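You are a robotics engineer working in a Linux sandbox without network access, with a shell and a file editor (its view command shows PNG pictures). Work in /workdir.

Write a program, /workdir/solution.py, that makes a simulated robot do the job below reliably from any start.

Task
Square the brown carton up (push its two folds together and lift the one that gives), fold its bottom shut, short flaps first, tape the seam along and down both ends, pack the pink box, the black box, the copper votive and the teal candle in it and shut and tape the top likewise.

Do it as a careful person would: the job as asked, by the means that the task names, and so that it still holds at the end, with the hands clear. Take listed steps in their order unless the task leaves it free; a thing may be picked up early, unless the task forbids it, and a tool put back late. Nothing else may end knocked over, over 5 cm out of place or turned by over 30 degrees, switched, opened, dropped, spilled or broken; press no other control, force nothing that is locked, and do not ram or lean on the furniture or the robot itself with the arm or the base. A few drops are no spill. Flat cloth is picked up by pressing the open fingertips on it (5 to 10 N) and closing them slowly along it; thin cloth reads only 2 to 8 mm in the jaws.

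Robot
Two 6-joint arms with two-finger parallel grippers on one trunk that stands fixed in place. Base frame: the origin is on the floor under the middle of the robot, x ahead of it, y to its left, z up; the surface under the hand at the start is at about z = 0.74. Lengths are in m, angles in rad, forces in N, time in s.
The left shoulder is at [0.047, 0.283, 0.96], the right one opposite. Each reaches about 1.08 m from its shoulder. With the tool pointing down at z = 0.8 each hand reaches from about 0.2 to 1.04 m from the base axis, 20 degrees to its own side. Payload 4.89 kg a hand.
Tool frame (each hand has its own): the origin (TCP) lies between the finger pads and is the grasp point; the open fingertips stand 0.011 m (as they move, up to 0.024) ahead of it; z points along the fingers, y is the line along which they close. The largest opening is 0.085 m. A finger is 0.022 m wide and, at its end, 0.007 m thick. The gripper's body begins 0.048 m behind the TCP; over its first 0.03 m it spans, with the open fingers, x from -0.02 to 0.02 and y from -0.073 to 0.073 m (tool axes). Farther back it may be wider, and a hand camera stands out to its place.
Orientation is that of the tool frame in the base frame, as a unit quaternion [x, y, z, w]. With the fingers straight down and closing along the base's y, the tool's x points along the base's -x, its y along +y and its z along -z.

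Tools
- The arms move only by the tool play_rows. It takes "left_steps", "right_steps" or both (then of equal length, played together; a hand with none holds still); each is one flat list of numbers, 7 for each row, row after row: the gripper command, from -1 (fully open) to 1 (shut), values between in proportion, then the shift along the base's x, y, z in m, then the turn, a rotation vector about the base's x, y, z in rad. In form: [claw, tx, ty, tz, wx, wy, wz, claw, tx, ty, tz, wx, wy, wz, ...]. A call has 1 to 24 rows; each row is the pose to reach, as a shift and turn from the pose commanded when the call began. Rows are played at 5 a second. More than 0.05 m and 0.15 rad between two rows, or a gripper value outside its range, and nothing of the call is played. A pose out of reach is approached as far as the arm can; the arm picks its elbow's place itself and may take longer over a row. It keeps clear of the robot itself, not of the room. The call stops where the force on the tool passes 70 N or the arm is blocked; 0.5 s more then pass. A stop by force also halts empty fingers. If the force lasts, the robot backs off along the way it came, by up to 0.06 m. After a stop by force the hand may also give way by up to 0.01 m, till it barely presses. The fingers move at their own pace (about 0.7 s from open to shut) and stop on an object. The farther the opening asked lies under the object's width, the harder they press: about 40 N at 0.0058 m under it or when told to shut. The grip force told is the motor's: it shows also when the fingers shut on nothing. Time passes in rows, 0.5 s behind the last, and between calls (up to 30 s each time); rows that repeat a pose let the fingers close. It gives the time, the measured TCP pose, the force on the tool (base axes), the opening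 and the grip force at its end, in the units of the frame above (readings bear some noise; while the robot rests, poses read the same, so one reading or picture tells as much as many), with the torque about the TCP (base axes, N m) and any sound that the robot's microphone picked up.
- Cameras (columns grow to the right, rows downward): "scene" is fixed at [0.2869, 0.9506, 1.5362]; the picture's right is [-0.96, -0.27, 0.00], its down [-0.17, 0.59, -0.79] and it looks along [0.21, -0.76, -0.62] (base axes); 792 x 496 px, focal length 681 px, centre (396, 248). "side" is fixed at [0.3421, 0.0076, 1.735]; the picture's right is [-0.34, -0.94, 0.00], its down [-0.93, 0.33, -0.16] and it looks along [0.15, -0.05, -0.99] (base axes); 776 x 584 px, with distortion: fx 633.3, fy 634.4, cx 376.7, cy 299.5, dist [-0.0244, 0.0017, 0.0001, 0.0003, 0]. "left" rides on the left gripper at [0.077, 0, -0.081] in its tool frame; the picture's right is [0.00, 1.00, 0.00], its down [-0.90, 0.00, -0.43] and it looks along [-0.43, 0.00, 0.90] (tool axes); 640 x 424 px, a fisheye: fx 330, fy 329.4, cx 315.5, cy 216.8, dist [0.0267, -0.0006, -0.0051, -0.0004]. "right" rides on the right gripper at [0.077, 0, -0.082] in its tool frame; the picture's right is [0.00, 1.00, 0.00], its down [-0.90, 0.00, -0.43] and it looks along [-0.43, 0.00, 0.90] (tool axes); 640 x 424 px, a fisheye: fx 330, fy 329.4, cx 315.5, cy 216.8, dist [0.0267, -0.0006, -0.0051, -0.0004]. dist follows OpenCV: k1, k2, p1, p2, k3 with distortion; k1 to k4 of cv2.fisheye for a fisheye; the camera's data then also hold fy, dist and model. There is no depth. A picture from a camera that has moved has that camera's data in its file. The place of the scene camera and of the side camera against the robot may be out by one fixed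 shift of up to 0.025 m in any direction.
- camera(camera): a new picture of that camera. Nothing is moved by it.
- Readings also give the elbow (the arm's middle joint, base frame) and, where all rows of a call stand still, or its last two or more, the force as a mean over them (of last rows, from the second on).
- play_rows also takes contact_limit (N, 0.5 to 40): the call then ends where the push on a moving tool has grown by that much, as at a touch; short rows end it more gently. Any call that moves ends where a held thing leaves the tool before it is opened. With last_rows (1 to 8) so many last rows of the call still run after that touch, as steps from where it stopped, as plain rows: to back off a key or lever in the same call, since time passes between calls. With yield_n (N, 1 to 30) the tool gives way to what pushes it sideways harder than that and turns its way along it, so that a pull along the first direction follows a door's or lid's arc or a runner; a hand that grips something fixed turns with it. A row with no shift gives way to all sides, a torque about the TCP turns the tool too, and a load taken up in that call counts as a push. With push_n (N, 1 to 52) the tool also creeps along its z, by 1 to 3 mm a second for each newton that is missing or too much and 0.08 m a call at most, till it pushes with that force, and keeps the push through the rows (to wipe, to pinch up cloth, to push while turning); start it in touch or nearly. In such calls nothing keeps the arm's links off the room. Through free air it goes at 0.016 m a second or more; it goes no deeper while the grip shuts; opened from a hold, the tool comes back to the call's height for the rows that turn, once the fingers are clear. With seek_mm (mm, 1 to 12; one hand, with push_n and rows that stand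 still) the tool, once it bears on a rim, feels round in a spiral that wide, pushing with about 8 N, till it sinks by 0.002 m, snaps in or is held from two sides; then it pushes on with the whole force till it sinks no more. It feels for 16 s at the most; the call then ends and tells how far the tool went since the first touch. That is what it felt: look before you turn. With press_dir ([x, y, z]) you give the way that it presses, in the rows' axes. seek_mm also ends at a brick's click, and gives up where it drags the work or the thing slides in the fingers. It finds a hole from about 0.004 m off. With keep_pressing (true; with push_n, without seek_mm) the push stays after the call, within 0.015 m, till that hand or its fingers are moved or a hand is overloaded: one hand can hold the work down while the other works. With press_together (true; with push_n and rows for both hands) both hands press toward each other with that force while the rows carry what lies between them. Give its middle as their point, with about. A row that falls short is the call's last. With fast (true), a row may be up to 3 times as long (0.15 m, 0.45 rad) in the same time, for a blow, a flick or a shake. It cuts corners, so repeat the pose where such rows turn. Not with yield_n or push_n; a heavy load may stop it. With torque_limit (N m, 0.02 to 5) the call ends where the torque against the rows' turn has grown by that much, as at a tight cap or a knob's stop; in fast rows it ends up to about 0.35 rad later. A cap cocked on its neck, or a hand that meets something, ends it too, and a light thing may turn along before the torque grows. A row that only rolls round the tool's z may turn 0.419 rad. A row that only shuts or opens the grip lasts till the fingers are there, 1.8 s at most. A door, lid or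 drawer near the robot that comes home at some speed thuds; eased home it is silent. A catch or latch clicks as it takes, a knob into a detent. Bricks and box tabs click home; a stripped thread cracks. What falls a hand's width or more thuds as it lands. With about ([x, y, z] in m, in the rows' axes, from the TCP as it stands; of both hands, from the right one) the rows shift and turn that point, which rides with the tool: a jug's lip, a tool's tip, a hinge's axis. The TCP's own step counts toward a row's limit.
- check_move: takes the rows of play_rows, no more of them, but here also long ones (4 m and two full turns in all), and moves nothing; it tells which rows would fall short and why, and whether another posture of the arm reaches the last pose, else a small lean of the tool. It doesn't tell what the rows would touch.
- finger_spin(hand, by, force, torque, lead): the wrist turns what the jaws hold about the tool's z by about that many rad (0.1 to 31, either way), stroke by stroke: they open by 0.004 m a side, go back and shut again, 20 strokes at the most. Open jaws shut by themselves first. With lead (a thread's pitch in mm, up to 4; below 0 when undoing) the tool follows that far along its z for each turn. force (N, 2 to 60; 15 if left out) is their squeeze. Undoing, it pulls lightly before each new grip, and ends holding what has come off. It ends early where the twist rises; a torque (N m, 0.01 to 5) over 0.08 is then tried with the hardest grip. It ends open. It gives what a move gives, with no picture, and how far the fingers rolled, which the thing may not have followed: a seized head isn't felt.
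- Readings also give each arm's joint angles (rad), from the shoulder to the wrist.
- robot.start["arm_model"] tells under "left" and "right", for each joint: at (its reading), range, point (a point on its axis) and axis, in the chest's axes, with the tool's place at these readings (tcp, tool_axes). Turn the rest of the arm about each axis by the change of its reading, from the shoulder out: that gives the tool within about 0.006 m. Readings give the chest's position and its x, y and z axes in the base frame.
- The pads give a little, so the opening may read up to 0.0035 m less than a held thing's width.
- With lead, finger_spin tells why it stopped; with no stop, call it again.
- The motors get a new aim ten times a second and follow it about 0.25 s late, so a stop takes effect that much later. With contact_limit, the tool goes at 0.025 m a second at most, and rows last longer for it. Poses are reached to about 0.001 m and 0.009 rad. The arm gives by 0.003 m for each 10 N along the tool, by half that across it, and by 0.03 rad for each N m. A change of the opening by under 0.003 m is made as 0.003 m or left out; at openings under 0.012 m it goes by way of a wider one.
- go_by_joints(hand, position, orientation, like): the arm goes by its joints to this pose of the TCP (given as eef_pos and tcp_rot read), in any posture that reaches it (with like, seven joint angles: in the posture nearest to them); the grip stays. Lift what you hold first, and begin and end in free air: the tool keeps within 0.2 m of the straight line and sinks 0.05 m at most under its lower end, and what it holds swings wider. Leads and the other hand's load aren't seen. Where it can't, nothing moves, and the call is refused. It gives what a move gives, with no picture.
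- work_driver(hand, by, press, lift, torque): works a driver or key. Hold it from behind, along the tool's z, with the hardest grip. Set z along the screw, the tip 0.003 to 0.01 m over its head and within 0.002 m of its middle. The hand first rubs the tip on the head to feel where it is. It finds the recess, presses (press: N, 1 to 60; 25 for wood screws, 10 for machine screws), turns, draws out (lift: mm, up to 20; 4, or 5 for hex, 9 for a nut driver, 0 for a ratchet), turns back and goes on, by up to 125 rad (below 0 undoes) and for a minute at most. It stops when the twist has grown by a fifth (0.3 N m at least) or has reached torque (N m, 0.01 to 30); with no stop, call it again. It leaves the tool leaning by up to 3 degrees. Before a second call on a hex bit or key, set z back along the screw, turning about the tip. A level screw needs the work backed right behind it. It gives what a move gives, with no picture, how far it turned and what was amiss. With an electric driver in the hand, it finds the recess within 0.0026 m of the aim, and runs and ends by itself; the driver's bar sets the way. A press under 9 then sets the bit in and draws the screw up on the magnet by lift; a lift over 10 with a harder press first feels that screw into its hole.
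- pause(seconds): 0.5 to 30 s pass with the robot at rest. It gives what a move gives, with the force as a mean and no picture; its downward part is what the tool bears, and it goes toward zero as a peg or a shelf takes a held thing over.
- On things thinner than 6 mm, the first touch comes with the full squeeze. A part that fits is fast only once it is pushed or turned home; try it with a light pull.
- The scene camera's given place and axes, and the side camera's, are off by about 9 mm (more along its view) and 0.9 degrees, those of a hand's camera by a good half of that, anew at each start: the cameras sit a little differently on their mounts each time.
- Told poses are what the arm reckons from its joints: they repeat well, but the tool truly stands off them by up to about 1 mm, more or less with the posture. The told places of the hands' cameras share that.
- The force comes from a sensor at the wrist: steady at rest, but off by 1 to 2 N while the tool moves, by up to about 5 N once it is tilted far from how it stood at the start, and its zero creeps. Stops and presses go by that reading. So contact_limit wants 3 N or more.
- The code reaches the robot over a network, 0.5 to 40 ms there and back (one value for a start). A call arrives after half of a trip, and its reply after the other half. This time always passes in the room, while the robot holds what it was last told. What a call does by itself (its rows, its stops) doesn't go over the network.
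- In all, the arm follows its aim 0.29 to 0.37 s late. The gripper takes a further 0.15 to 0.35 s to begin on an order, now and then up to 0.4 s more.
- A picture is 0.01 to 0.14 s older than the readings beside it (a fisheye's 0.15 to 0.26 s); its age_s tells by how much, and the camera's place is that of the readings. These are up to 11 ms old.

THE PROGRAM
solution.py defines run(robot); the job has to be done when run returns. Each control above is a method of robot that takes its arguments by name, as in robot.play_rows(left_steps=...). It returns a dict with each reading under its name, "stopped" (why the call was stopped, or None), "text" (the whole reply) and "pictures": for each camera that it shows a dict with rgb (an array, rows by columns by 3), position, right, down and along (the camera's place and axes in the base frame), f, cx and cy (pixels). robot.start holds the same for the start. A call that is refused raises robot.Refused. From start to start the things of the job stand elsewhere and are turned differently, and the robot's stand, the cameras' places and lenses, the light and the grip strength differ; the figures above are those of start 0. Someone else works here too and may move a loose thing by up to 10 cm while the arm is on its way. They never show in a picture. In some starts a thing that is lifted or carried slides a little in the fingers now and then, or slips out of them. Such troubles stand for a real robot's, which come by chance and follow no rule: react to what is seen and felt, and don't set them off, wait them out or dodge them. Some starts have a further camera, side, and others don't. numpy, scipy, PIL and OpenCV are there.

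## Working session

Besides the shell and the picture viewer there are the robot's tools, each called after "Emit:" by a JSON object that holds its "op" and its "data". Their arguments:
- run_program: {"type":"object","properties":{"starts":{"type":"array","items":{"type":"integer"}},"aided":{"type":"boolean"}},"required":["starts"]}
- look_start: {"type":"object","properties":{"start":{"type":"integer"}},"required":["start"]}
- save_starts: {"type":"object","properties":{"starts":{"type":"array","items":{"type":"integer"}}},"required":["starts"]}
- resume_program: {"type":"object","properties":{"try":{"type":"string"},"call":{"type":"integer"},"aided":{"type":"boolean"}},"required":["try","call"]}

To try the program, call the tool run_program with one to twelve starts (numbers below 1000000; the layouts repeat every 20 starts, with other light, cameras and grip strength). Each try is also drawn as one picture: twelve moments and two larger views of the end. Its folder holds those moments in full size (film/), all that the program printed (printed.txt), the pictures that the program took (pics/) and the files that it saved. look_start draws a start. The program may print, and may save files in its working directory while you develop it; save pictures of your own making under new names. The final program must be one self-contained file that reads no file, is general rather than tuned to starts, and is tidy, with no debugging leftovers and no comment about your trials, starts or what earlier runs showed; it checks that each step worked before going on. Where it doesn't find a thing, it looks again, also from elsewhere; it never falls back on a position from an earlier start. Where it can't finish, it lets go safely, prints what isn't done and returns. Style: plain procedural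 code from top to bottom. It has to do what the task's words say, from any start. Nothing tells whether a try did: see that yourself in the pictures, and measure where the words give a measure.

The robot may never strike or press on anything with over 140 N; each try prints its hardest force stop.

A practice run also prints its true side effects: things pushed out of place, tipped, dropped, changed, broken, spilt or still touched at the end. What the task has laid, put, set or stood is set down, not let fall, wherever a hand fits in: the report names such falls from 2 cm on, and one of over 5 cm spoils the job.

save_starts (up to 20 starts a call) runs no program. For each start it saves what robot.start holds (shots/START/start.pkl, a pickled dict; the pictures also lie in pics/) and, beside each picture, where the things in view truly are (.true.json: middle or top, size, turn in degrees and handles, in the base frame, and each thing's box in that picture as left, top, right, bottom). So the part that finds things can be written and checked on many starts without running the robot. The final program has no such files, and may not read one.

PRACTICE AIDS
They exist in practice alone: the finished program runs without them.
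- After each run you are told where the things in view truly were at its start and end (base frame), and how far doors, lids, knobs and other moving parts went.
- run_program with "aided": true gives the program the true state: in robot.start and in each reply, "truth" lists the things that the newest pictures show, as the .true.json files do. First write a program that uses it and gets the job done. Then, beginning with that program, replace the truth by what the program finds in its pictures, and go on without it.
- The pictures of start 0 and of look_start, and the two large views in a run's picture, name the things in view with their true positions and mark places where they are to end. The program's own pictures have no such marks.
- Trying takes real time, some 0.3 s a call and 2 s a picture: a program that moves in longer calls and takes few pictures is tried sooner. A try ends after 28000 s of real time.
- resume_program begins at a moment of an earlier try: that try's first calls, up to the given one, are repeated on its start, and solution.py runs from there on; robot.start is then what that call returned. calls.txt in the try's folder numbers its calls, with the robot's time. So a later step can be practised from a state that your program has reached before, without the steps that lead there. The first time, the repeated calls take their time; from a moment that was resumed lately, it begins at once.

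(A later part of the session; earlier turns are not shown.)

```bash
cd /workdir && sed -n 330,620p src/p7_job.py; cat src/p9_run.py
```

```text
            break
        must(move(*both(frame, short[1::-1]), step=0.02), 'leaving the short flaps')
        splay_flaps(hinge)
    else:
        raise Stuck('the short flaps are jammed')
    left, right = left_flap_path(hinge, splay), right_flap_path(hinge, splay)
    straddle = [frame @ T for T in straddle_path(hinge)]
    must(move(*both(frame, short[5:]), step=0.01, hold=2), 'folding the short flaps')
    must(move(right=[frame @ short[i][1] for i in (-3, -5)], step=0.02), 'leaving the near flap')
    W['grip']['right'] = WIDE
    must(move(right=[up(0.02) @ W['aim']['right'], up(0.02) @ straddle[0], straddle[0]], step=0.02, hold=2),
         'opening over the near flap')
    must(move(right=straddle[1:], step=0.01, hold=2), 'holding the short flaps')
    must(move(left=nudged('left', 0.04 * frame[:3, 0] + 0.07 * Z)), 'leaving the far flap')
    travel(left=frame @ left[0])
    must(move(left=frame @ left[1], step=0.025, hold=2), 'going to the left flap')
    tare = force('left')
    must(move(left=[frame @ T for T in left[2:] + [up(-0.006) @ left[-1]]], step=0.01, hold=2), 'folding the left flap')
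    must(move(right=nudged('right', 0.11 * Z), step=0.03, hold=2), 'leaving the short flaps')
    bear('left', -Z, 20, tare)
    travel(right=frame @ right[0], right_gap=0.06)
    must(move(right=frame @ right[1], step=0.025, hold=2), 'going to the right flap')
    W['tare'] = force('right')
    must(move(right=[frame @ T for T in right[2:] + [up(-0.006) @ right[-1]]], step=0.01, hold=2), 'folding the right flap')
    must(move(left=nudged('left', 0.05 * frame[:3, 1] + 0.08 * Z), step=0.03, hold=2), 'leaving the left flap')
    state = 'bottom shut' if hinge == BOTTOM_UP else 'top shut'
    place_carton(state, frame)
    if not see_carton(state, hands=['left']):
        raise Stuck('the flaps are not shut')


def holds_gun():
    return gripping('left') and 0.015 < opening('left') < 0.035


def drag_gun():
    """Press on the gun where it lies too near something to be gripped, and draw it away."""
    hand, way = choose_drag()
    trace('drag', hand, way)
    travel(left=up(0.06) @ hand, left_gap=0)
    must(move(left=up(0.015) @ hand, hold=2), 'going to the tape gun')
    tare = force('left')
    move(left=up(-0.008) @ hand, contact_limit=6)
    bear('left', -Z, 12, tare)
    move(left=nudged('left', way), step=0.008, hold=1)
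    must(move(left=nudged('left', 0.06 * Z)), 'leaving the tape gun')
    place_thing('gun', shift(way) @ W['things']['gun'])
    find_again('gun')


def fetch_gun():
    """Lift the gun. Its handle rises first in a loose grip, so that the head hangs lower than it is to be for taping."""
    for _ in range(8):
        slant = gun_slant(W['things']['gun'])
        trace('gun slant', slant, gun_room(W['things']['gun'][None], slant))
        if gun_room(W['things']['gun'][None], slant)[0] <= 0:
            drag_gun()
            continue
        travel(left=up(0.05) @ W['things']['gun'] @ gun_grip(slant) @ up(-0.06), left_gap=0.06)
        if not still_there('gun'):
            continue
        hand = W['things']['gun'] @ gun_grip(slant)
        move(left=hand @ up(-0.045), hold=1)
        if not move(left=hand, contact_limit=7):
            grip(left=0.0195)
            W['load']['left'] = gun_load(GUN_LEAN, GUN_SAG)
            if holds_gun():
                move(left=up(0.2 * sin(GUN_LEAN + 5 - slant)) @ hand, step=0.01, hold=2)
                grip(left=0)
            if holds_gun() and not move(left=up(0.17) @ hand, step=0.02, hold=1) and holds_gun():
                del W['blocks']['gun']
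                return
            del W['load']['left']
        grip(left=0.06)
        withdraw('left')
    raise Stuck('the tape gun could not be picked up')


def return_gun():
    """Lay the gun down where it was taken from; if it has slipped, find it and see to that."""
    home = W['things']['gun']
    for _ in range(3):
        hand = home @ gun_grip(gun_slant(home))
        W['load']['left'] = gun_load(GUN_LEAN, GUN_SAG)
        if holds_gun() and bring('left', up(0.17) @ hand, 'gun'):
            slide = see_handle()[0]
            trace('slide', slide)
            nearer = home @ shift(-max(slide - 0.016, 0), 0, 0)
            hand = nearer @ gun_grip(gun_slant(nearer))
            move(left=[up(0.17) @ hand, up(0.025) @ hand], step=0.015, hold=2)
        laid = holds_gun()
        if laid:
            move(left=up(-0.002) @ hand, contact_limit=8)
        del W['load']['left']
        grip(left=0.06)
        withdraw('left')
        if laid:
            return place_thing('gun', home)
        find_again('gun', W['lost'] @ inv(gun_grip(GUN_LEAN)))
        if same_place(W['things']['gun'], home, 3):
            return
        fetch_gun()
    raise Stuck('the tape gun could not be put back')


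def ready_gun(hinge):
    """Push the gun's head against the left wall, which turns it in the fingers to a known lean, and take it to the near end.

    Returns whether it got there without sliding or turning again."""
    frame = W['things']['carton']
    approach = [frame @ T for T in gun_approach(hinge)]
    for _ in range(4):
        W['load']['left'] = gun_load(GUN_LEAN, GUN_SAG)
        travel(left=frame @ truing_pose(hinge, 0.07))
        must(move(left=frame @ truing_pose(hinge, 0), step=0.01, hold=2), 'truing the tape gun')
        must(move(left=approach[0], step=0.025, hold=2), 'leaving the wall')
        W['load']['left'] = gun_load(GUN_LEAN)
        slide, before = see_handle()
        if slide > 0.022:
            break
        must(move(left=approach[1:], step=0.02, hold=2), 'going to the near end')
        after = see_handle()[1]
        trace('handle', slide, (before & after).sum() / (before | after).sum())
        if (before & after).sum() > 0.8 * (before | after).sum():
            return True
    return False


def hold_beside_seam(hinge):
    """The right hand gives the seam free and holds the carton down beside it."""
    frame = W['things']['carton']
    W['grip']['right'] = 0.066
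    lifted = nudged('right', 0.04 * Z)
    must(move(right=[lifted, shift(-0.11 * frame[:3, 1]) @ lifted]), 'leaving the seam')
    W['grip']['right'] = 0
    must(move(right=up(0.03) @ frame @ side_hold(hinge), hold=2), 'going to the side')
    note(W['reply'], ['right'])
    W['tare'] = force('right')
    must(move(right=up(-0.003) @ frame @ side_hold(hinge), step=0.008, hold=2), 'holding the carton')


def lay_tape(hinge):
    """Roll the tape up the near end, along the seam and down the far end, and cut it.

    Returns whether the roller met no edge, and the tape was heard to run on each of the three and to part only at the end."""
    frame = W['things']['carton']
    ahead = frame[:3, 0]

    def roll(*points, step=0.006):
        must(move(left=[frame @ taping_pose(hinge, *point) for point in points], step=step, hold=2), 'taping')

    def ran(rips):
        whole = heard('rip') >= rips and not heard('snap') and holds_gun()
        trace('tape heard', heard('rip'), heard('snap'), whole)
        W['heard'] = []
        return whole

    def press_on_wall(x, heights, pitch, way):
        roll((x, heights[0], pitch), step=0.012)
        tare = force('left')
        x += way * bear('left', way * ahead, 2.6, tare, 0.024, 800)
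        twists = [2, 3.2, 4.5, 6, 8, 11]
        for z, wanted in zip(heights[1:], (6, 4.5)):
            roll((x, z, pitch, way * twists[0]))
            while twists[1:] and way * (tare - force('left')) @ ahead < wanted:
                del twists[0]
                roll((x, z, pitch, way * twists[0]))
            trace('wall', x, twists[0], way * (tare - force('left')) @ ahead, heard('rip'))
        return x, way * twists[0]

    low = -0.047 if hinge == BOTTOM_UP else -0.044
    in_air = force('left')
    W['heard'] = []
    for pitch in (15, 17, 15, 18):
        near, twist = press_on_wall(-0.133, (low, low, -0.028), pitch, 1)
        if heard('rip'):
            break
        trace('tape did not catch')
        roll((-0.135, -0.028, pitch))
    else:
        return False
    W['heard'] = []
    roll((near, 0.004, pitch, twist), (near, 0.012, 14, 1), (near + 0.003, 0.02, 10), (near + 0.011, 0.027, 4),
         (near + 0.023, 0.027, 0))
    if not ran(1) or (in_air - force('left')) @ ahead > 3.5:
        return False
    tare = force('left')
    roll((near + 0.023, 0.019, 0))
    top = 0.019 - bear('left', -Z, 8, tare, 0.016)
    beyond = near + 0.238 + top
    for x, pitch, sink in ((-0.07, -3, 0), (-0.04, -5, 0), (0.02, -5, 0), (0.06, -20, 0.001), (0.075, -35, 0.0025),
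                           (0.09, -50, 0.0025)):
        top -= sink
        roll((x, top, pitch), step=0.008)
        if (in_air - force('left')) @ ahead > 5:
            return False
        if x == -0.04 and W['grip']['right'] > 0:
            if not ran(1):
                return False
            hold_beside_seam(hinge)
        top -= bear('left', -Z, 8, tare, 0.004, 2500 + 28 * pitch)
    roll((beyond, top, -50))
    if not ran(3):
        return False
    far, twist = press_on_wall(beyond, top - vec(0.01, 0.02, 0.04), -50, -1)
    whole = ran(1)
    roll((far, top - 0.059, -50, twist), step=0.002)
    trace('near, top, beyond, far', near, top, beyond, far)
    snaps = heard('snap')
    for depth, pitch in ((0.059, -42), (0.056, -38), (0.051, -34), (0.045, -29)):
        roll((far, top - depth, pitch, twist))
        if heard('snap') > snaps:
            break
    roll((far, top - depth, pitch))
    return whole and heard('snap') > 0


def clear_gun():
    """Take the gun's head off the carton, whichever face it is on."""
    frame = W['things']['carton']
    x = apply(inv(frame) @ W['aim']['left'] @ inv(gun_grip(GUN_LEAN)), ROLLER)[0]
    out = frame[:3, 0] * np.sign(x) * (abs(x) > 0.1)
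    must(move(left=[nudged('left', 0.03 * out + 0.01 * Z), nudged('left', 0.045 * out + 0.085 * Z)], step=0.015),
         'leaving the tape')


def tape_seam(hinge):
    """The left hand tapes while the right one holds the flaps down; afterwards they must stay shut by themselves."""
    state = 'bottom shut' if hinge == BOTTOM_UP else 'top shut'
    for _ in range(5):
        fetch_gun()
        bear('right', -Z, 12 if W['grip']['right'] > 0 else 18, W['tare'])
        try:
            whole = ready_gun(hinge) and lay_tape(hinge)
        except Stuck:
            if holds_gun():
                raise
            whole = False
        clear_gun()
        if whole:
            withdraw('right')
        return_gun()
        if whole and see_carton(state, state.replace('shut', 'sprung')) == state:
            return
        if whole or not see_carton(state, hands=['left']):
            break
    raise Stuck('the tape does not hold')


# ---------------------------------------------------------------- packing

def pack(name):
    """Set a good down on the carton's floor, which is felt at the right depth."""
    for _ in range(6):
        if not pick_up(name):
            if not set_aside(name) and not set_aside(nearest_good(name)):
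                break
            continue
        result = put_down(W['things']['carton'] @ packed_pose(name), 0.21)
        if result == 'blocked' and see_carton('splayed', hands=['left']):
            result = put_down(W['things']['carton'] @ packed_pose(name), 0.21)
        if result == 'down':
            del W['blocks'][name]
            return
        if result == 'blocked':
            break
        find_again(name, W['lost'])
    raise Stuck('the %s could not be packed' % name)


def pack_goods():
    W['work'] = W['work at the station']
    for name in GOODS:
        pack(name)
    if not see_carton('splayed'):
        raise Stuck('the packed carton is not to be found')


# ---------------------------------------------------------------- the job

STEPS = [('find the things', survey),
         ('square the carton up', square_up),
         ('stand it on end', stand_on_end),
         ('fold its bottom shut', lambda: fold_flaps(BOTTOM_UP)),
         ('tape its bottom', lambda: tape_seam(BOTTOM_UP)),
         ('turn it upright', turn_over),
         ('spread its top flaps', lambda: splay_flaps(UPRIGHT)),
         ('pack the goods', pack_goods),
         ('fold its top shut', lambda: fold_flaps(UPRIGHT)),
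         ('tape its top', lambda: tape_seam(UPRIGHT))]


def let_go():
    """Put down what is held, as far as that can be done, and take the hands off the work."""
    chores = []
    if 'left' in W['load'] and holds_gun():
        chores += [clear_gun, return_gun]
    if 'right' in W['load'] and gripping('right'):
        chores.append(put_down)
    chores += [lambda hand=hand: move(**{hand: nudged(hand, 0.08 * Z)}, contact_limit=15) for hand in reversed(HANDS)]
    for chore in chores:
        try:
            chore()
        except Exception as why:
            print('While letting go:', why)


def run(robot):
    """Do the steps in their order; each checks its own work and raises Stuck if it cannot be made good."""
    start_up(robot)
    for i, (_, step) in enumerate(STEPS):
        try:
            step()
        except Exception as why:
            let_go()
            print('Stopped: %s. Not done: %s.' % (why, '; '.join(what for what, _ in STEPS[i:])))
            return
    print('The carton is set up, packed and taped.')
```

```bash
cd /workdir && cat src/p0_base.py src/p4_moves.py; cat src/x_dev.py
```

```text
"""Set up a flat carton, tape its bottom, pack four goods in it and tape its top, with two arms."""
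import itertools

import cv2
import numpy as np
from scipy.ndimage import uniform_filter
from scipy.optimize import least_squares
from scipy.spatial import ConvexHull
from scipy.spatial.transform import Rotation

X, Y, Z = np.eye(3)
HANDS = ('left', 'right')
SIDE = {'left': 1, 'right': -1}
WIDE = 0.085
TABLE = 0.74

# What the program knows: the last readings, what it has commanded, and where things are.
W = {}


class Stuck(Exception):
    """A step did not work and cannot be made good."""


# ---------------------------------------------------------------- poses

inv = np.linalg.inv
norm = np.linalg.norm


def vec(*values):
    return np.array(values[0] if len(values) == 1 else values, float)


def unit(v):
    return vec(v) / np.maximum(norm(v, axis=-1, keepdims=True), 1e-12)


def sin(degrees):
    return np.sin(np.radians(degrees))


def cos(degrees):
    return np.cos(np.radians(degrees))


def pose(place, axes=np.eye(3)):
    T = np.eye(4)
    T[:3, :3], T[:3, 3] = axes, place
    return T


def shift(*way):
    return pose(vec(*way))


def up(height):
    return shift(0, 0, height)


def turn(axis, degrees, point=(0, 0, 0)):
    R = Rotation.from_rotvec(unit(axis) * np.radians(degrees)).as_matrix()
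    return pose(vec(point) - R @ vec(point), R)


def flat_pose(x, y, yaw):
    """A frame on the table top."""
    return shift(x, y, TABLE) @ turn(Z, yaw)


def heading(T):
    return np.degrees(np.arctan2(T[1, 0], T[0, 0]))


def wrap(degrees, period=360):
    return (degrees + period / 2) % period - period / 2


def apply(T, points):
    return vec(points) @ T[:3, :3].T + T[:3, 3]


def tool(place, z, x):
    z = unit(z)
    x = unit(x - z * (x @ z))
    return pose(place, np.c_[x, np.cross(z, x), z])


def tip_ahead(opening):
    """How far the fingertips stand ahead of the TCP."""
    return np.sqrt(0.057 ** 2 - (opening / 2 - 0.005) ** 2) - 0.0325


def tip(place, z, x, opening=0.0):
    """The tool pose that has the middle between the fingertips at this place."""
    return tool(vec(place) - unit(z) * tip_ahead(opening), z, x)


def lean(degrees, toward):
    """The way the fingers point when the hand leans over from the vertical."""
    return -Z * cos(degrees) - unit(toward) * sin(degrees)


def between(T0, T1):
    return T1[:3, 3] - T0[:3, 3], Rotation.from_matrix(T1[:3, :3] @ T0[:3, :3].T).as_rotvec()


def blend(T0, T1, share):
    way, spin = between(T0, T1)
    return pose(T0[:3, 3] + share * way, Rotation.from_rotvec(share * spin).as_matrix() @ T0[:3, :3])


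# ---------------------------------------------------------------- talking to the robot

def note(reply, settle=()):
    """Keep the readings; for the hands in settle, further moves count from where they truly are."""
    if 'left_eef_pos' in reply:
        W['reply'] = {key: value for key, value in reply.items() if key != 'pictures'}
        for hand in HANDS:
            W['at'][hand] = pose(reply[hand + '_eef_pos'], Rotation.from_quat(reply[hand + '_tcp_rot']).as_matrix())
            if hand in settle:
                W['aim'][hand] = W['at'][hand]


def force(hand):
    return vec(W['reply'][hand + '_contact_force'])


def opening(hand):
    return W['reply'][hand + '_opening']


def grip_force(hand):
    return W['reply'][hand + '_finger_force']


def gripping(hand):
    return grip_force(hand) > 2 and opening(hand) > 0.0008


def heard(sound):
    return ' '.join(W['heard']).count(sound)


def play(rows, **options):
    """Play one pose a row for each hand given. Returns why the robot stopped, or None."""
    total = len(next(iter(rows.values())))
    done = 0
    while done < total:
        count = int(np.ceil((total - done) / np.ceil((total - done) / 24)))
        steps = {}
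        for hand, poses in rows.items():
            claw = float(np.clip(1 - 2 * W['grip'][hand] / WIDE, -1, 1))
            steps[hand + '_steps'] = [float(value) for T in poses[done:done + count]
                                      for value in (claw, *np.concatenate(between(W['aim'][hand], T)))]
        reply = W['robot'].play_rows(**steps, **options)
        done += count
        W['aim'].update({hand: poses[done - 1] for hand, poses in rows.items()})
        stop = reply['stopped'] or ('out of reach' if 'hand out of reach' in reply['text'] else None)
        note(reply, HANDS if reply['stopped'] else rows if stop else ())
        W['heard'] += [line for line in reply['text'].split('\n') if line.startswith('heard')]
        for hand in W['load']:
            W['lost'] = W['at'][hand] if gripping(hand) or stop else W['lost']
        if stop and 'held thing left' in stop and all(gripping(hand) for hand in W['load'] if hand in stop.split(':')[0]):
            row = done - count + int(stop.split()[3]) - 1
            return move(**{hand: poses[row:] for hand, poses in rows.items()}, step=0.049, **options)
        if stop:
            return stop
    return None


def move(left=None, right=None, step=0.04, hold=0, **options):
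    """Go straight from pose to pose, both hands in step. Returns why the robot stopped, or None."""
    paths = {hand: [path] if np.ndim(path) == 2 else list(path)
             for hand, path in zip(HANDS, (left, right)) if path is not None}
    length = max(map(len, paths.values()))
    paths = {hand: [W['aim'][hand]] + path + path[-1:] * (length - len(path)) for hand, path in paths.items()}
    rows = {hand: [] for hand in paths}
    for i in range(length):
        legs = [between(path[i], path[i + 1]) for path in paths.values()]
        count = int(max(max(norm(way) / step, norm(spin) / 0.145) for way, spin in legs) - 1e-6) + 1
        for hand, path in paths.items():
            rows[hand] += [blend(path[i], path[i + 1], (k + 1) / count) for k in range(count)]
    return play({hand: poses + poses[-1:] * hold for hand, poses in rows.items()}, **options)


def must(stop, doing):
    if stop:
        raise Stuck('%s: %s' % (doing, stop))


def grip(hold=3, **openings):
    W['grip'].update(openings)
    return move(**{hand: W['aim'][hand] for hand in openings}, hold=hold)


# ---------------------------------------------------------------- the hands' paths, in the carton's own frame
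# x runs along the seam, y to the left and z up from the table. A path is a list of (left, right) tool poses.

AWAY = tool((0.5, 0.55, 1.22), -Z, -X)
ROLLER, HUB = vec(0.1415, -0.0505, 0), vec(0.03, 0.005, 0.056)
GUN_LEAN, GUN_SAG = 25, 41
GUN_BALLS = vec([(0.1415, -0.0505, z, 0.016) for z in (-0.015, 0.015)] + [(0.1, -0.03, 0, 0.03), (0.038, 0.009, 0, 0.06)]
                + [(x, -0.018, 0, 0.017) for x in (-0.145, -0.12, -0.095)])
GUN_BALLS[:, 2] += 0.029
SPOTS = {'pink box': (0.036, 0.029, 0.028, 4), 'black box': (-0.036, -0.031, 0.025, 4),
         'copper votive': (0.038, -0.048, 0.026, 10), 'teal candle': (-0.038, 0.046, 0.024, 10)}


def touching(point, normal, z, x, gap=0.0):
    """The pose in which the shut fingertips, or with a gap the one on the normal's side, touch a face at this point."""
    axes = tool(point, z, x)[:3, :3]
    thick = 0.0035 if gap else 0.007
    return tip(point + normal * (0.011 * abs(normal @ axes[:, 0]) + thick * abs(normal @ axes[:, 1])), z, x, gap)


def on_flap(out, hinge, bend, radius, face=1):
    """A point on the outer (or inner) face of the flap on that side, and the face's normal."""
    half, height = (LONG, hinge - 0.0035) if out[0] else (SHORT, hinge)
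    normal = face * (out * cos(bend) + Z * sin(bend))
    return out * (half - radius * sin(bend)) + Z * (height + radius * cos(bend)) + 0.0018 * normal, normal


def slide_pair(height):
    """Both hands, shut, over the flat carton's walls."""
    return [tip((0, side * 0.1, height), lean(10, side * Y), -X) for side in (1, -1)]


def at_fold(side, y, z, tilt):
    return tool((0, y, z), lean(tilt, side * Y), Y) @ shift(side * 0.011, 0, -tip_ahead(0.05))


def squaring_pair(angle, squeeze):
    """Both hands at the flat carton's folds when its short walls stand at this angle, pushed together by so much."""
    left = vec(0.185 - 0.16 * (1 - cos(min(angle, 90))), 0.0033)
    foot = left - (0.21, 0)
    right = foot + 0.16 * vec(-cos(angle), sin(angle))
    inward = squeeze * unit(left - right)
    sink, tilt = np.interp(angle, (30, 45), (0, 0.011)), np.interp(angle, (45, 100), (6, 30))
    right += sink * (vec(sin(6), -1) if angle < 84 else vec(cos(angle), -sin(angle)))
    return [at_fold(1, left[0] - inward[0], left[1] + 0.022 * (sin(tilt) - sin(6)), tilt), at_fold(-1, *(right + inward), 6)]


def pressing_path():
    """The right hand goes from the raised fold over the top wall, and down with it."""
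    return [at_fold(-1, y, z, 6) for y, z in ((-0.135, 0.148), (-0.1, 0.146), (-0.06, 0.13), (-0.046, 0.112))]


def pinch_pair(slant, back=0.0, shear=0):
    """Both hands on the short bottom flaps of the sleeve, or so far short of them."""
    aside = -(0.015 + back * cos(slant)) * np.tan(np.radians(shear))
    return [tool((side * LONG + aside, 0, 0.2435), (0, cos(slant), -sin(slant)), Z) @ up(-back) for side in (1, -1)]


def carry_frames(start, end, middle, height):
    """Frames that lift the carton, turn it about its middle with that at this height, and set it down."""
    first, last = start @ shift(middle), end @ shift(middle)
    high = [up(TABLE + height - T[2, 3]) @ T for T in (first, last)]
    return [T @ shift(-vec(middle)) for T in [first] + [blend(*high, k) for k in np.linspace(0, 1, 9)] + [last]]


def upend_frames(lying, standing):
    return carry_frames(lying @ LYING, standing, (0, 0, 0.1315), 0.185)


def short_flaps_path(hinge, splay):
    """Both hands, shut, fold the short flaps against each other."""
    path = [[shift(0, 0.03, 0) @ touching(*on_flap(side * X, hinge, bend, radius), lean(tilt, side * X), Y)
             for side, tilt in ((1, min(30 + 0.3 * bend, 42)), (-1, 30))]
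            for bend, radius in ((0, 0.061), (12, 0.061), (25, 0.061), (40, 0.061), (58, 0.056), (76, 0.049), (90, 0.042))]
    outside = [shift(side * (0.012 + FLAP * sin(splay)), 0, 0) @ T for side, T in zip((1, -1), path[0])]
    return [[up(0.05) @ T for T in outside], outside] + path


def straddle_path(hinge):
    """The open right hand folds the near flap again and comes down on both short flaps."""
    return [shift(0.046, -0.018, 0) @ touching(*on_flap(-X, hinge, bend, 0.061), lean(7, -Y), Y, WIDE)
            for bend in (15, 30, 45, 60, 75, 94)]


def left_flap_path(hinge, splay):
    path = [shift(-0.045, 0, 0) @ touching(*on_flap(Y, hinge, bend, radius), lean(45, Y), Y)
            for bend, radius in ((0, 0.065), (15, 0.065), (30, 0.065), (45, 0.063), (60, 0.058), (75, 0.052), (90, 0.046))]
    outside = shift(0, 0.012 + FLAP * sin(splay), -0.005) @ path[0]
    return [shift(0, 0.01, 0.045) @ outside, outside] + path


def right_flap_path(hinge, splay):
    """The half-open right hand folds the right flap and comes down on both long flaps."""
    path = [shift(0.06, 0.0335, 0) @ touching(*on_flap(-Y, hinge, bend, 0.0485), lean(20, X), -X, 0.06)
            for bend in range(0, 91, 15)]
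    outside = shift(0, -0.012 - FLAP * sin(splay), 0) @ path[0]
    return [up(0.06) @ outside, outside] + path


def side_hold(hinge):
    return tip((-0.02, -0.062, hinge), lean(42, (-0.35, -1, 0)), vec(-1, 0.35, 0))


def gun_grip(slant):
    """The left hand on the gun's handle, in the frame of the gun as it lies."""
    return tool((-0.052, -0.018, 0.029), lean(slant, -X), -X)


def taping_pose(hinge, x, z, pitch, twist=0):
    """The left hand when the gun's roller is at x and so far over the hinges, with the gun pitched head forward.

    The hand is pitched on by twist about its grip, which presses the roller on an end wall."""
    axes = np.c_[(sin(pitch), 0, -cos(pitch)), (-cos(pitch), 0, -sin(pitch)), Y]
    hand = pose(vec(x, 0, hinge + z) - axes @ (ROLLER + 0.029 * Z), axes) @ gun_grip(GUN_LEAN)
    return turn(Y, -twist, hand[:3, 3]) @ hand


def truing_pose(hinge, gap):
    """The left hand when the side of the gun's head is at this distance from the carton's left wall."""
    return shift(0, SHORT + 0.031 + gap, 0) @ taping_pose(hinge, 0.01, -0.03, -5)


def gun_approach(hinge):
    """The gun's way from the left wall over the carton's corner to the near end, on which it hangs straight down."""
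    start, end = up(0.09) @ truing_pose(hinge, 0.025), taping_pose(hinge, -0.145, 0.035, 3)
    return [blend(start, end, share) for share in (0, 0.35, 0.7, 1)] + [taping_pose(hinge, -0.145, 0, 10)]


def gun_load(*slants):
    return np.concatenate([carried(inv(gun_grip(slant)), GUN_BALLS) for slant in slants])


def squeeze_pair(frame, point, gap, spread):
    """Both hands' fingertips at this distance from the long walls, either side of a point of the carton."""
    middle = apply(frame, point)
    return [tip(middle + side * (SHORT + 0.0018 + gap) * Y, (0.707 * cos(spread), -side * sin(spread), -0.707 * cos(spread)),
                side * Y * (1 if spread < 40 else -1), 0.06) @ shift(0.011 if spread < 40 else -0.011, 0, 0) for side in (1, -1)]


# The taped carton's frame as it stands bottom up, lies on its end and stands upright, and where it is squeezed.
TUMBLES = [np.eye(4), shift(-0.093, 0, 0.1088) @ turn(Y, 90), shift(0, 0, 0.186) @ turn(Y, 180)]
SQUEEZED = [(0, 0, 0.13), (0, 0, 0.12)]


def tumble_path(k, start, end, spread, gap):
    """Both hands' poses through the k-th quarter turn, from carton frame start to end, and the carton's frames."""
    frames = carry_frames(start @ TUMBLES[k], end @ TUMBLES[k + 1], (0, 0, 0.093), 0.165)
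    grips = [inv(TUMBLES[k]) @ T for T in squeeze_pair(TUMBLES[k], SQUEEZED[k], gap, spread)]
    return [[frame @ T for T in grips] for frame in frames], frames


def splay_path(hinge, out):
    """Both hands, shut, bend two opposite upper flaps outward."""
    aside = np.cross(Z, out) * (0.02 if out[0] else -0.03)
    path = [[shift(side * aside) @ touching(*on_flap(side * out, hinge, bend, 0.066, -1), lean(12, side * out), side * out)
             for side in (1, -1)] for bend in (0, -12, -24, -36, -48)]
    inside = [shift(-side * 0.02 * out) @ T for side, T in zip((1, -1), path[0])]
    return [[up(0.045) @ T for T in inside], inside] + path


def good_grip(name):
    """The right hand on a good, in the good's frame; it leans toward its camera, which is on the good's +x side."""
    _, _, width, height = GOODS[name]
    return tip((0, 0, height - SPOTS[name][2]), lean(SPOTS[name][3], X), X, width)


def packed_pose(name):
    x, y = SPOTS[name][:2]
    return shift(x, y, 0.0075) @ turn(Z, -90 * np.sign(y))


def box_balls(x, y, z0, z1):
    """Small balls over the faces of a box."""
    cells = vec(list(itertools.product(range(5), range(4), range(5))))
    cells = cells[((cells == 0) | (cells == (4, 3, 4))).any(1)]
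    return np.c_[cells / (4, 3, 4) * (2 * x, 2 * y, z1 - z0) + (-x, -y, z0), np.full(len(cells), 0.004)]



import pickle, copy, traceback, time as _time
DEV = dict(log=open('log.txt', 'w'), pics=[], states={}, truth={})
np.set_printoptions(suppress=True, precision=3, linewidth=200)


def trace(*a):
    def f(x):
        if np.shape(x) == (4, 4):
            return '(%.3f %.3f %.3f | %.1f)' % (*x[:3, 3], heading(x))
        return np.round(x * 1.0, 3) if isinstance(x, (float, np.ndarray, np.floating)) else x
    print('%6.1f' % W['reply']['time'], *[f(x) for x in a], file=DEV['log'], flush=True)


def snapshot(name):
    DEV['states'][name] = copy.deepcopy({k: v for k, v in W.items() if k != 'robot'})
    pickle.dump(DEV['states'], open('state.pkl', 'wb'))


class Proxy:
    def __init__(self, robot):
        self.r, self.start, self.Refused = robot, robot.start, robot.Refused

    def __getattr__(self, name):
        def call(**k):
            r = getattr(self.r, name)(**k)
            if name == 'camera':
                p = r['pictures'][k['camera']]
                t = r.get('truth') or []
                t = {x['name']: x for x in (t['things'] if isinstance(t, dict) else t)}
                DEV['truth'].update(t)
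                DEV['pics'].append(dict({a: b for a, b in p.items() if a != 'rgb'}, hand=k['camera'], at=dict(W['at']), truth=t, t=W['reply']['time'],
                                        reply=W['reply'], askew=W['askew'], things=dict(W['things']), blocks=dict(W['blocks'])))
                pickle.dump(DEV['pics'], open('views.pkl', 'wb'))
                c = t.get('brown carton')
                g = t.get('red tape gun')
                if g and 'left' in W['load'] and len(W['load']) == 1:
                    G = inv(W['at']['left'] @ inv(gun_grip(GUN_LEAN)))
                    m = apply(G, g['centre']) - 0.029 * Z
                    d = m + 0.029 * Z - apply(G, g['handles'][0])
                    trace('gun off', (m * 1000).round(), 'twist %.1f lean %.1f' % (np.degrees(np.arctan2(d[2], d[0])), np.degrees(np.arctan2(d[1], d[0])) - 10.8), W['reply']['left_ft_torque'])
                if c:
                    trace('  pic', len(DEV['pics']) - 1, k['camera'], 'TRUE', c['centre'], c.get('yaw'), c.get('tilt'),
                          ' '.join('%s=%d' % (''.join(w[0] for w in n.split()[2:]), x['now']) for n, x in sorted(t.items()) if 'now' in x and 'carton' in n))
                else:
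                    trace('  pic', len(DEV['pics']) - 1, k['camera'])
            else:
                extra = ' | '.join(l for l in r['text'].split('\n') if not l.startswith(('left_', 'right_', 'time', 'chest', 'left joints', 'right joints')))
                print('%6.1f' % r['time'], '   .', *['%s%s F%s o%.0f' % (h[0], np.round(vec(r[h + '_eef_pos']) * 1000).astype(int).tolist(), r[h + '_contact_force'], r[h + '_opening'] * 1000) + ('g%.0f' % r[h + '_finger_force'] if r[h + '_finger_force'] > 2 and r[h + '_opening'] > .001 else '')
                                                 for h in HANDS], extra[:230], file=DEV['log'], flush=True)
                if DEV.get('spy'):
                    note(r)
                    self.camera(camera='scene')
            return r
        return call


def run(robot):
    if not STATE:
        start_up(Proxy(robot))
    else:
        W['robot'] = Proxy(robot)
        W.update(pickle.loads(__import__('zlib').decompress(__import__('base64').b64decode(STATE))))
    for i, (what, step) in list(enumerate(STEPS))[FIRST:LAST]:
        snapshot(i)
        DEV['spy'] = i in SPY
        trace('=====', i, what)
        try:
            step()
        except (Exception, SystemExit) as why:
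            print('FAILED', i, what, repr(why)[:200], 't=%.0f' % W['reply']['time'])
            trace(traceback.format_exc())
            W['robot'].camera(camera='scene')
            isinstance(why, SystemExit) or let_go()
            break
    else:
        snapshot(i + 1)
        print('done', i, 't=%.0f' % W['reply']['time'])
    W['robot'].camera(camera='scene')
```

```bash
cd /workdir && cat src/p1_arm.py; cat t_tip.py; cat e_rep.py; cat mk
```

```text
# ---------------------------------------------------------------- the arms and the room they need

UPPER_ARM, FOREARM, WRIST_OFFSET, WRIST_LINK, HAND_LENGTH = 0.425, 0.392, 0.134, 0.1, 0.242


def skeleton(hand, q):
    """The tool poses, and balls round the arm's links, for joint angles q[..., 6]."""
    side, base = SIDE[hand], W['base'][hand]
    pan, shoulder, elbow, wrist, swivel, roll = np.moveaxis(q, -1, 0)[..., None]
    out = np.cos(pan) * X - side * np.sin(pan) * Y
    inward = -np.sin(pan) * X - side * np.cos(pan) * Y
    upper, fore, back = (np.sin(a) * out + np.cos(a) * Z for a in (shoulder, shoulder + elbow, shoulder + elbow - wrist))
    link = side * np.cross(back, inward)
    z = np.cos(swivel) * inward - np.sin(swivel) * back
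    x = side * np.sin(roll) * np.cross(z, link) - np.cos(roll) * link
    p_elbow = base + UPPER_ARM * upper
    p_wrist = p_elbow + FOREARM * fore
    p_link = p_wrist + WRIST_OFFSET * inward
    p_hand = p_link + WRIST_LINK * link
    T = np.zeros(q.shape[:-1] + (4, 4))
    T[..., :3, :], T[..., 3, 3] = np.stack([x, np.cross(z, x), z, p_hand + HAND_LENGTH * z], -1), 1
    balls = [base + 0.138 * inward + k * UPPER_ARM * upper for k in np.linspace(0, 1, 7)]
    balls += [p_elbow + 0.07 * inward, p_elbow + 0.01 * inward]
    balls += [p_elbow + 0.007 * inward + k * FOREARM * fore for k in np.linspace(1 / 7, 1, 7)]
    balls += [p_wrist - 0.02 * inward, p_wrist + 0.06 * inward, p_link - 0.02 * link, p_link + 0.04 * link]
    balls += [p_hand + k * z for k in (-0.02, 0.03, 0.08)]
    return T, np.stack(balls, -2)


ARM_RADII = vec([0.088, 0.08, 0.08, 0.085, 0.09, 0.095, 0.104, 0.062, 0.06] + [0.044] * 7 + [0.046] * 4 + [0.046, 0.043, 0.043])


def solve_joints(hand, T):
    """Joint angles for tool poses T[..., 4, 4], with the elbow up; nan where the arm is too short."""
    side = SIDE[hand]
    x, z = T[..., :3, 0], T[..., :3, 2]
    d = T[..., :3, 3] - HAND_LENGTH * z - W['base'][hand]
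    with np.errstate(invalid='ignore'):
        radius = np.sqrt(d[..., 0] ** 2 + d[..., 1] ** 2 - WRIST_OFFSET ** 2)
        pan = -side * np.arctan2(d[..., 1], d[..., 0]) - np.arctan2(WRIST_OFFSET, radius)
        out = np.cos(pan)[..., None] * X - side * np.sin(pan)[..., None] * Y
        inward = -np.sin(pan)[..., None] * X - side * np.cos(pan)[..., None] * Y
        swivel = np.arccos(np.sum(z * inward, -1))
        pitch = np.arctan2(-np.sum(z * out, -1), -z[..., 2])
        link = np.cos(pitch)[..., None] * out - np.sin(pitch)[..., None] * Z
        a, b = radius - WRIST_LINK * np.cos(pitch), d[..., 2] + WRIST_LINK * np.sin(pitch)
        elbow = np.arccos((a * a + b * b - UPPER_ARM ** 2 - FOREARM ** 2) / (2 * UPPER_ARM * FOREARM))
    shoulder = np.arctan2(a, b) - np.arctan2(FOREARM * np.sin(elbow), UPPER_ARM + FOREARM * np.cos(elbow))
    roll = np.arctan2(side * np.sum(x * np.cross(z, link), -1), -np.sum(x * link, -1))
    return np.stack([pan, shoulder, elbow, shoulder + elbow - pitch, swivel, roll], -1)


def hand_balls(gap):
    """Balls (x, y, z, radius) round the gripper and its camera, in the tool frame."""
    end, half = tip_ahead(gap), gap / 2
    finger = [(x, half + 0.0035, end - 0.004, 0.005) for x in (-0.007, 0.007)]
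    finger += [(x, half + 0.007, end - 0.018, 0.009) for x in (-0.004, 0.004)]
    joint, knuckle = vec(0, half + 0.019, end - 0.059, 0.014), vec(0, 0.049 + min(gap / 7, 0.008), -0.07 - 0.28 * gap, 0.014)
    finger += [(0, half + 0.007, end - 0.036, 0.013), (0, half / 2 + 0.012, -0.055, 0.02), joint, (joint + knuckle) / 2, knuckle]
    body = [(0, 0, -0.085, 0.034), (0, 0, -0.12, 0.04), (-0.032, 0, -0.105, 0.027), (0.075, 0, -0.097, 0.027),
            (0.045, 0, -0.108, 0.024)]
    return vec(body + finger + [(x, -y, z, r) for x, y, z, r in finger])


def block(T, size):
    """An obstacle, as the six planes of a box that stands on the origin of frame T."""
    normals = np.r_[T[:3, :3].T, -T[:3, :3].T]
    reach = vec(size[0] / 2, size[1] / 2, size[2], size[0] / 2, size[1] / 2, 0)
    return np.c_[normals, -normals @ T[:3, 3] - reach]


def ball_gap(balls, obstacles):
    """How far balls[..., n, 4] stay from the nearest obstacle."""
    gap = np.full(balls.shape[:-2], np.inf)
    for planes in obstacles:
        outside = (balls[..., :3] @ planes[:, :3].T + planes[:, 3]).max(-1)
        gap = np.minimum(gap, (outside - balls[..., 3]).min(-1))
    return gap


def pair_gap(a, b):
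    squares = (np.sum(a[..., :3] ** 2, -1)[..., :, None] + np.sum(b[..., :3] ** 2, -1)[..., None, :]
               - 2 * a[..., :3] @ np.swapaxes(b[..., :3], -1, -2))
    return (np.sqrt(np.abs(squares)) - a[..., :, None, 3] - b[..., None, :, 3]).min((-1, -2))


def carried(T, balls):
    """Balls that ride with the poses T[..., 4, 4]."""
    centres = balls[:, :3] @ np.swapaxes(T[..., :3, :3], -1, -2) + T[..., None, :3, 3]
    return np.concatenate([centres, np.broadcast_to(balls[:, 3:], centres.shape[:-1] + (1,))], -1)


def arm_balls(hand, q, gap, load=None):
    T, centres = skeleton(hand, q)
    arm = np.concatenate([centres, np.broadcast_to(ARM_RADII[:, None], centres.shape[:-1] + (1,))], -1)
    return np.concatenate([arm, carried(T, hand_balls(gap) if load is None else np.r_[hand_balls(gap), load])], -2)


def arm_room(hand, q, balls, obstacles):
    """The least room that an arm has to obstacles, to itself, to its joints' limits and to a wrist right over the shoulder."""
    low, high = W['limits'][hand]
    bend = q[..., 1] + q[..., 2]
    radius = UPPER_ARM * np.sin(q[..., 1]) + FOREARM * np.sin(bend) + WRIST_LINK * np.cos(bend - q[..., 3])
    slack = np.minimum(np.minimum(q - low, high - q).min(-1) * 0.3, radius - 0.1)
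    own = np.minimum(pair_gap(balls[..., :5, :], balls[..., 18:, :]), pair_gap(balls[..., 9:17, :], balls[..., 23:, :]) + 0.015)
    table = (balls[..., 2] - balls[..., 3]).min(-1) - TABLE + 0.025
    return np.nan_to_num(np.min([slack, own, table, ball_gap(balls, obstacles)], 0), nan=-1)


def room(q, obstacles, gaps, loads=None, only=None):
    """The least room that the arms (or only one of them) have at joint angles q[hand][..., 6]."""
    balls = {hand: arm_balls(hand, q[hand], gaps[hand], (loads or {}).get(hand)) for hand in q}
    least = [arm_room(hand, q[hand], balls[hand], obstacles) for hand in q if only in (None, hand)]
    if len(q) == 2:
        least.append(np.nan_to_num(pair_gap(balls['left'], balls['right']), nan=-1))
    return np.min(np.broadcast_arrays(*least), 0)


def obstacles(*but):
    return [planes for name, planes in W['blocks'].items() if name not in but]


def joint_route(start, goal, blocks, gaps, moving):
    """Corner points (12 angles each) of a short way between two postures that keeps clear of everything."""
    only = None if moving.all() else HANDS[int(moving[6])]

    def judge(corners):
        share = np.linspace(0, 1, 15)[:, None]
        q = (corners[:, :-1, None] * (1 - share) + corners[:, 1:, None] * share).reshape(len(corners), -1, 12)
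        free = room({'left': q[..., :6], 'right': q[..., 6:]}, blocks, gaps, W['load'], only)
        near = np.minimum(free[:, :1] + 0.05 * np.abs(q - start).max(-1), free[:, -1:] + 0.05 * np.abs(q - goal).max(-1))
        lack = np.maximum(np.minimum(0.03, near - 0.003) - free, 0).max(1)
        return norm(np.diff(corners, axis=1), axis=-1).sum(-1) + norm(corners - straight, axis=-1).sum(-1) / 4 + 150 * lack, lack

    best = straight = np.linspace(start, goal, 4)
    cost, lack = (value[0] for value in judge(best[None]))
    dice = np.random.default_rng(0)
    spread = moving * np.tile([0.3, 0.25, 0.25, 0.35, 0.35, 0.4], 2)
    for attempt in range(18 if lack > 0.002 else 0):
        if attempt > 4 and lack < 0.006:
            break
        corners = best + dice.uniform(0, 1, (60, 4, 1)) ** 2 * (straight - best) * (attempt % 2)
        if attempt % 4 == 0 and lack > 0.002:
            share = np.repeat(np.sort(dice.choice([0, 0.3, 0.7, 1], (60, 2, 2)), 1), 6, 2)
            corners[:, 1:3] = start + share * (goal - start)
            corners[:, 1:3, [1, 7]] -= moving[[1, 7]] * dice.uniform(0, 0.4, (60, 1, 2))
        corners[:, 1:3] += dice.normal(size=(60, 2, 12)) * spread * dice.uniform(0, 1, (60, 1, 1)) ** (2 + 2 * (attempt % 2))
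        costs, lacks = judge(corners)
        if costs.min() < cost:
            best, cost, lack = corners[costs.argmin()], costs.min(), lacks[costs.argmin()]
    if lack > 0.024:
        raise Stuck('no free way for the arms')
    return best


def travel(left=None, right=None, but=(), **openings):
    """Take the hands through free air to these poses, round whatever stands in the way."""
    goals = {hand: T for hand, T in zip(HANDS, (left, right)) if T is not None}
    gaps = {hand: max(opening(hand), openings.get(hand + '_gap', 0)) for hand in HANDS}
    W['grip'].update({key[:-4]: value for key, value in openings.items()})
    for _ in range(3):
        start = np.concatenate([solve_joints(hand, W['aim'][hand]) for hand in HANDS])
        goal = np.concatenate([solve_joints(hand, goals.get(hand, W['aim'][hand])) for hand in HANDS])
        if np.isnan(goal + start).any():
            raise Stuck('a pose is out of reach')
        moving = np.abs(goal - start).reshape(2, 6).max(1) > 0.01
        corners = joint_route(start, goal, obstacles(*but), gaps, np.repeat(moving, 6)) if moving.any() else [start, goal]
        fine = np.concatenate([np.linspace(a, b, 80) for a, b in zip(corners, corners[1:])])
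        poses = {hand: skeleton(hand, fine[:, 6 * i:6 * i + 6])[0] for i, hand in enumerate(HANDS) if hand in goals}
        effort = [np.abs(np.diff(fine, axis=0)).max(1) / 0.16]
        for T in poses.values():
            effort.append(norm(np.diff(T[:, :3, 3], axis=0), axis=1) / 0.042)
            effort.append(norm(np.diff(T[:, :3, :3], axis=0), axis=(1, 2)) / np.sqrt(2) / 0.125)
        spent = np.r_[0, np.cumsum(np.max(effort, 0))]
        picks = np.searchsorted(spent, np.linspace(0, spent[-1], int(spent[-1]) + 2)[1:-1])
        stop = move(**{hand: [*T[picks], goals[hand]] for hand, T in poses.items()}, step=0.049, hold=2)
        if not stop:
            note(W['reply'], goals)
            return
        if 'held thing left' in stop:
            break
    must(stop, 'on the way')


def start_up(robot):
    """Note how the robot is built and how it stands."""
    W.update(robot=robot, heard=[], lost=np.eye(4))
    W.update({key: {} for key in ('at', 'aim', 'grip', 'load', 'base', 'limits', 'mount', 'askew', 'things')})
    note(robot.start, HANDS)
    for hand in HANDS:
        model = robot.start['arm_model'][hand]
        W['grip'][hand] = opening(hand)
        W['base'][hand] = vec(robot.start['chest position']) + model['point'][0]
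        W['mount'][hand] = inv(W['at'][hand]) @ camera_pose(robot.start['pictures'][hand])
        W['askew'][hand] = np.eye(4)
        W['limits'][hand] = np.delete(model['range'], 2, 0).T
        W['limits'][hand][:, 4] = np.radians([12, 168])
        W['limits'][hand][0, 1:3] = np.radians([-55, 15])
        W['limits'][hand][1, 2] = np.radians(160.5)
    W['blocks'] = {'bench': block(up(0.7), (0.35, 1.3, 0.1)), 'mast': block(shift(-0.08, 0, 0.7), (0.01, 0.01, 1.2)),
                   'head': block(shift(-0.02, 0, 1.49), (0.16, 0.18, 0.17))}


exec(open('/workdir/dev.py').read())
ims=[]
V=final_views('075_start716',['084','086','089','091','093','096','098','304','306','308','310','312','314'],None)
n='copper votive'; near=W['things'][n]; W['blocks']['carton']=block(flat_pose(.36,0.03,0),(.26,.17,.17))
for a in (['084'],['086','089'],['091','093'],['096','098'],['304','306'],['308','310'],['312','314']):
    print(a); vs=[V[k] for k in a]; nr=near if a[0]<'095' else None
    f=find_good(n,vs,nr); print('  up',None if f is None else xy(f))
    g=find_lying(n,vs,nr)
    for v in vs[-1:]:
        im=u8(v['colours'])
        if f is not None: draw(v,[apply(f,x) for x in good_shape(n)],im,(255,0,0))
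        if g is not None: draw(v,[apply(g,x) for x in prism(disc(0,0,.025,.062),.062)[:1]+[disc(0,0,.025,0)]],im)
        ims.append(im)
for d,ks in (('077_start704',[(47,49),(55,57),(63,65)]),('071_start418',[(18,19),(22,23),(26,27)])):
    for k in ks:
        vs=run_views(d,k); print(d,k,vs[0]['truth'].get('red tape gun',{}).get('centre'),vs[0]['truth'].get('red tape gun',{}).get('handles'))
        g=find_standing_gun(vs,None)
        im=u8(vs[0]['colours'])
        if g is not None: print('   ',apply(g,[(0,0,.029),(-.092,-.018,.029)]).ravel()); draw(vs[0],[apply(g,x) for x in gun_shape()],im)
        ims.append(im)
show(ims,cols=4)


def walls(hinge, ends=(-1, 1), hand='right'):
    F = W['things']['carton']
    for e in ends:
        best = None
        for back, aside, high in itertools.product((0.1, 0.13, 0.07), (0, -0.05, 0.05, -0.1, 0.1), (0.08, 0.12, 0.16, 0.2)):
            eye, tg = apply(F, (e * (LONG + back), aside, hinge + high)), apply(F, (e * LONG, 0, hinge - 0.03))
            for turn_ in (0, 60, -60):
                T = viewpoint(hand, eye, tg, turn(Z, turn_)[:3, :3] @ unit((tg - eye) * (1, 1, 0)))
                q = {h: solve_joints(h, T if h == hand else W['aim'][h]) for h in HANDS}
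                fr = room(q, obstacles(), dict.fromkeys(HANDS, WIDE), only=hand)
                c = (high + 0.03) / back + 5 * abs(aside) + abs(turn_) / 200
                if fr > 0.025 and (best is None or c < best[0]):
                    best = c, T
        if best:
            travel(**{hand: best[1]}, **{hand + '_gap': WIDE})
            trace('WALL', e, hinge, len(DEV['pics']))
            look(hand)


def checked(hinge):
    tape_seam(hinge)
    travel(left=AWAY)
    W['robot'].camera(camera='scene')
    walls(hinge)


STEPS[4] = ('tape its bottom', lambda: checked(BOTTOM_UP))
STEPS[9] = ('tape its top', lambda: checked(UPRIGHT))
_lay = lay_tape


def lay_tape(hinge):
    look('left')
    r = _lay(hinge)
    look('left')
    return r


def run(robot):
    W['robot'] = Proxy(robot)
    W.update(pickle.loads(__import__('zlib').decompress(__import__('base64').b64decode(STATE))))
    note(robot.start, HANDS)
    trace('=====', 9)
    W['grip'].update(left=0, right=0.06)
    W['load'] = {'left': gun_load(GUN_LEAN)}
    del W['blocks']['gun']
    F = W['at']['left'] @ inv(gun_approach(UPRIGHT)[-1])
    F = flat_pose(F[0, 3] - 0.002, F[1, 3], heading(F))
    place_carton('top shut', F)
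    W['aim']['left'] = F @ gun_approach(UPRIGHT)[-1]
    W['tare'] = force('right') - 12 * Z
    DEV['spy'] = True
    global fetch_gun, ready_gun
    f, r = fetch_gun, ready_gun
    def fetch_gun():
        global fetch_gun
        fetch_gun = f
    def ready_gun(hinge):
        global ready_gun
        ready_gun = r
        return True
    try:
        checked(UPRIGHT)
    except (Exception, SystemExit) as why:
        print(repr(why))
        trace(traceback.format_exc())
#!/usr/bin/env python3
"""mk LAST [RUNDIR FIRST] | mk final"""
import sys,pickle,glob,subprocess,base64,zlib,re
a=sys.argv[1:]
s=''.join(open(f).read() for f in sorted(glob.glob('/workdir/src/p[0-9]*.py')))
if a[0]=='final':
    s=re.sub(r'\n *trace\(.*','',s).rstrip()+'\n'
else:
    state,first=None,0
    if len(a)>1:
        d=glob.glob('/workdir/runs/%s*'%a[1])[0]; first=int(a[2]); Wd=pickle.load(open(d+'/state.pkl','rb'))[first]
        c=[l.split() for l in open(d+'/calls.txt')]; c=[x for x in c if float(x[1])<=Wd['reply']['time']+.051 and x[3]!='camera'][-1]
        print('resume',d.split('/')[-1],'call',c); state=base64.b64encode(zlib.compress(pickle.dumps(Wd)))
    s+='\nSTATE, FIRST, LAST, SPY = %r, %d, %d, [%s]\n'%(state,first,int(a[0])+1,__import__('os').environ.get('SPY',''))+open('/workdir/src/x_dev.py').read()+(open('/workdir/'+__import__('os').environ['EXP']).read() if 'EXP' in __import__('os').environ else '')
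open('/workdir/solution.py','w').write(s); compile(s,'solution.py','exec'); subprocess.run('date')
```

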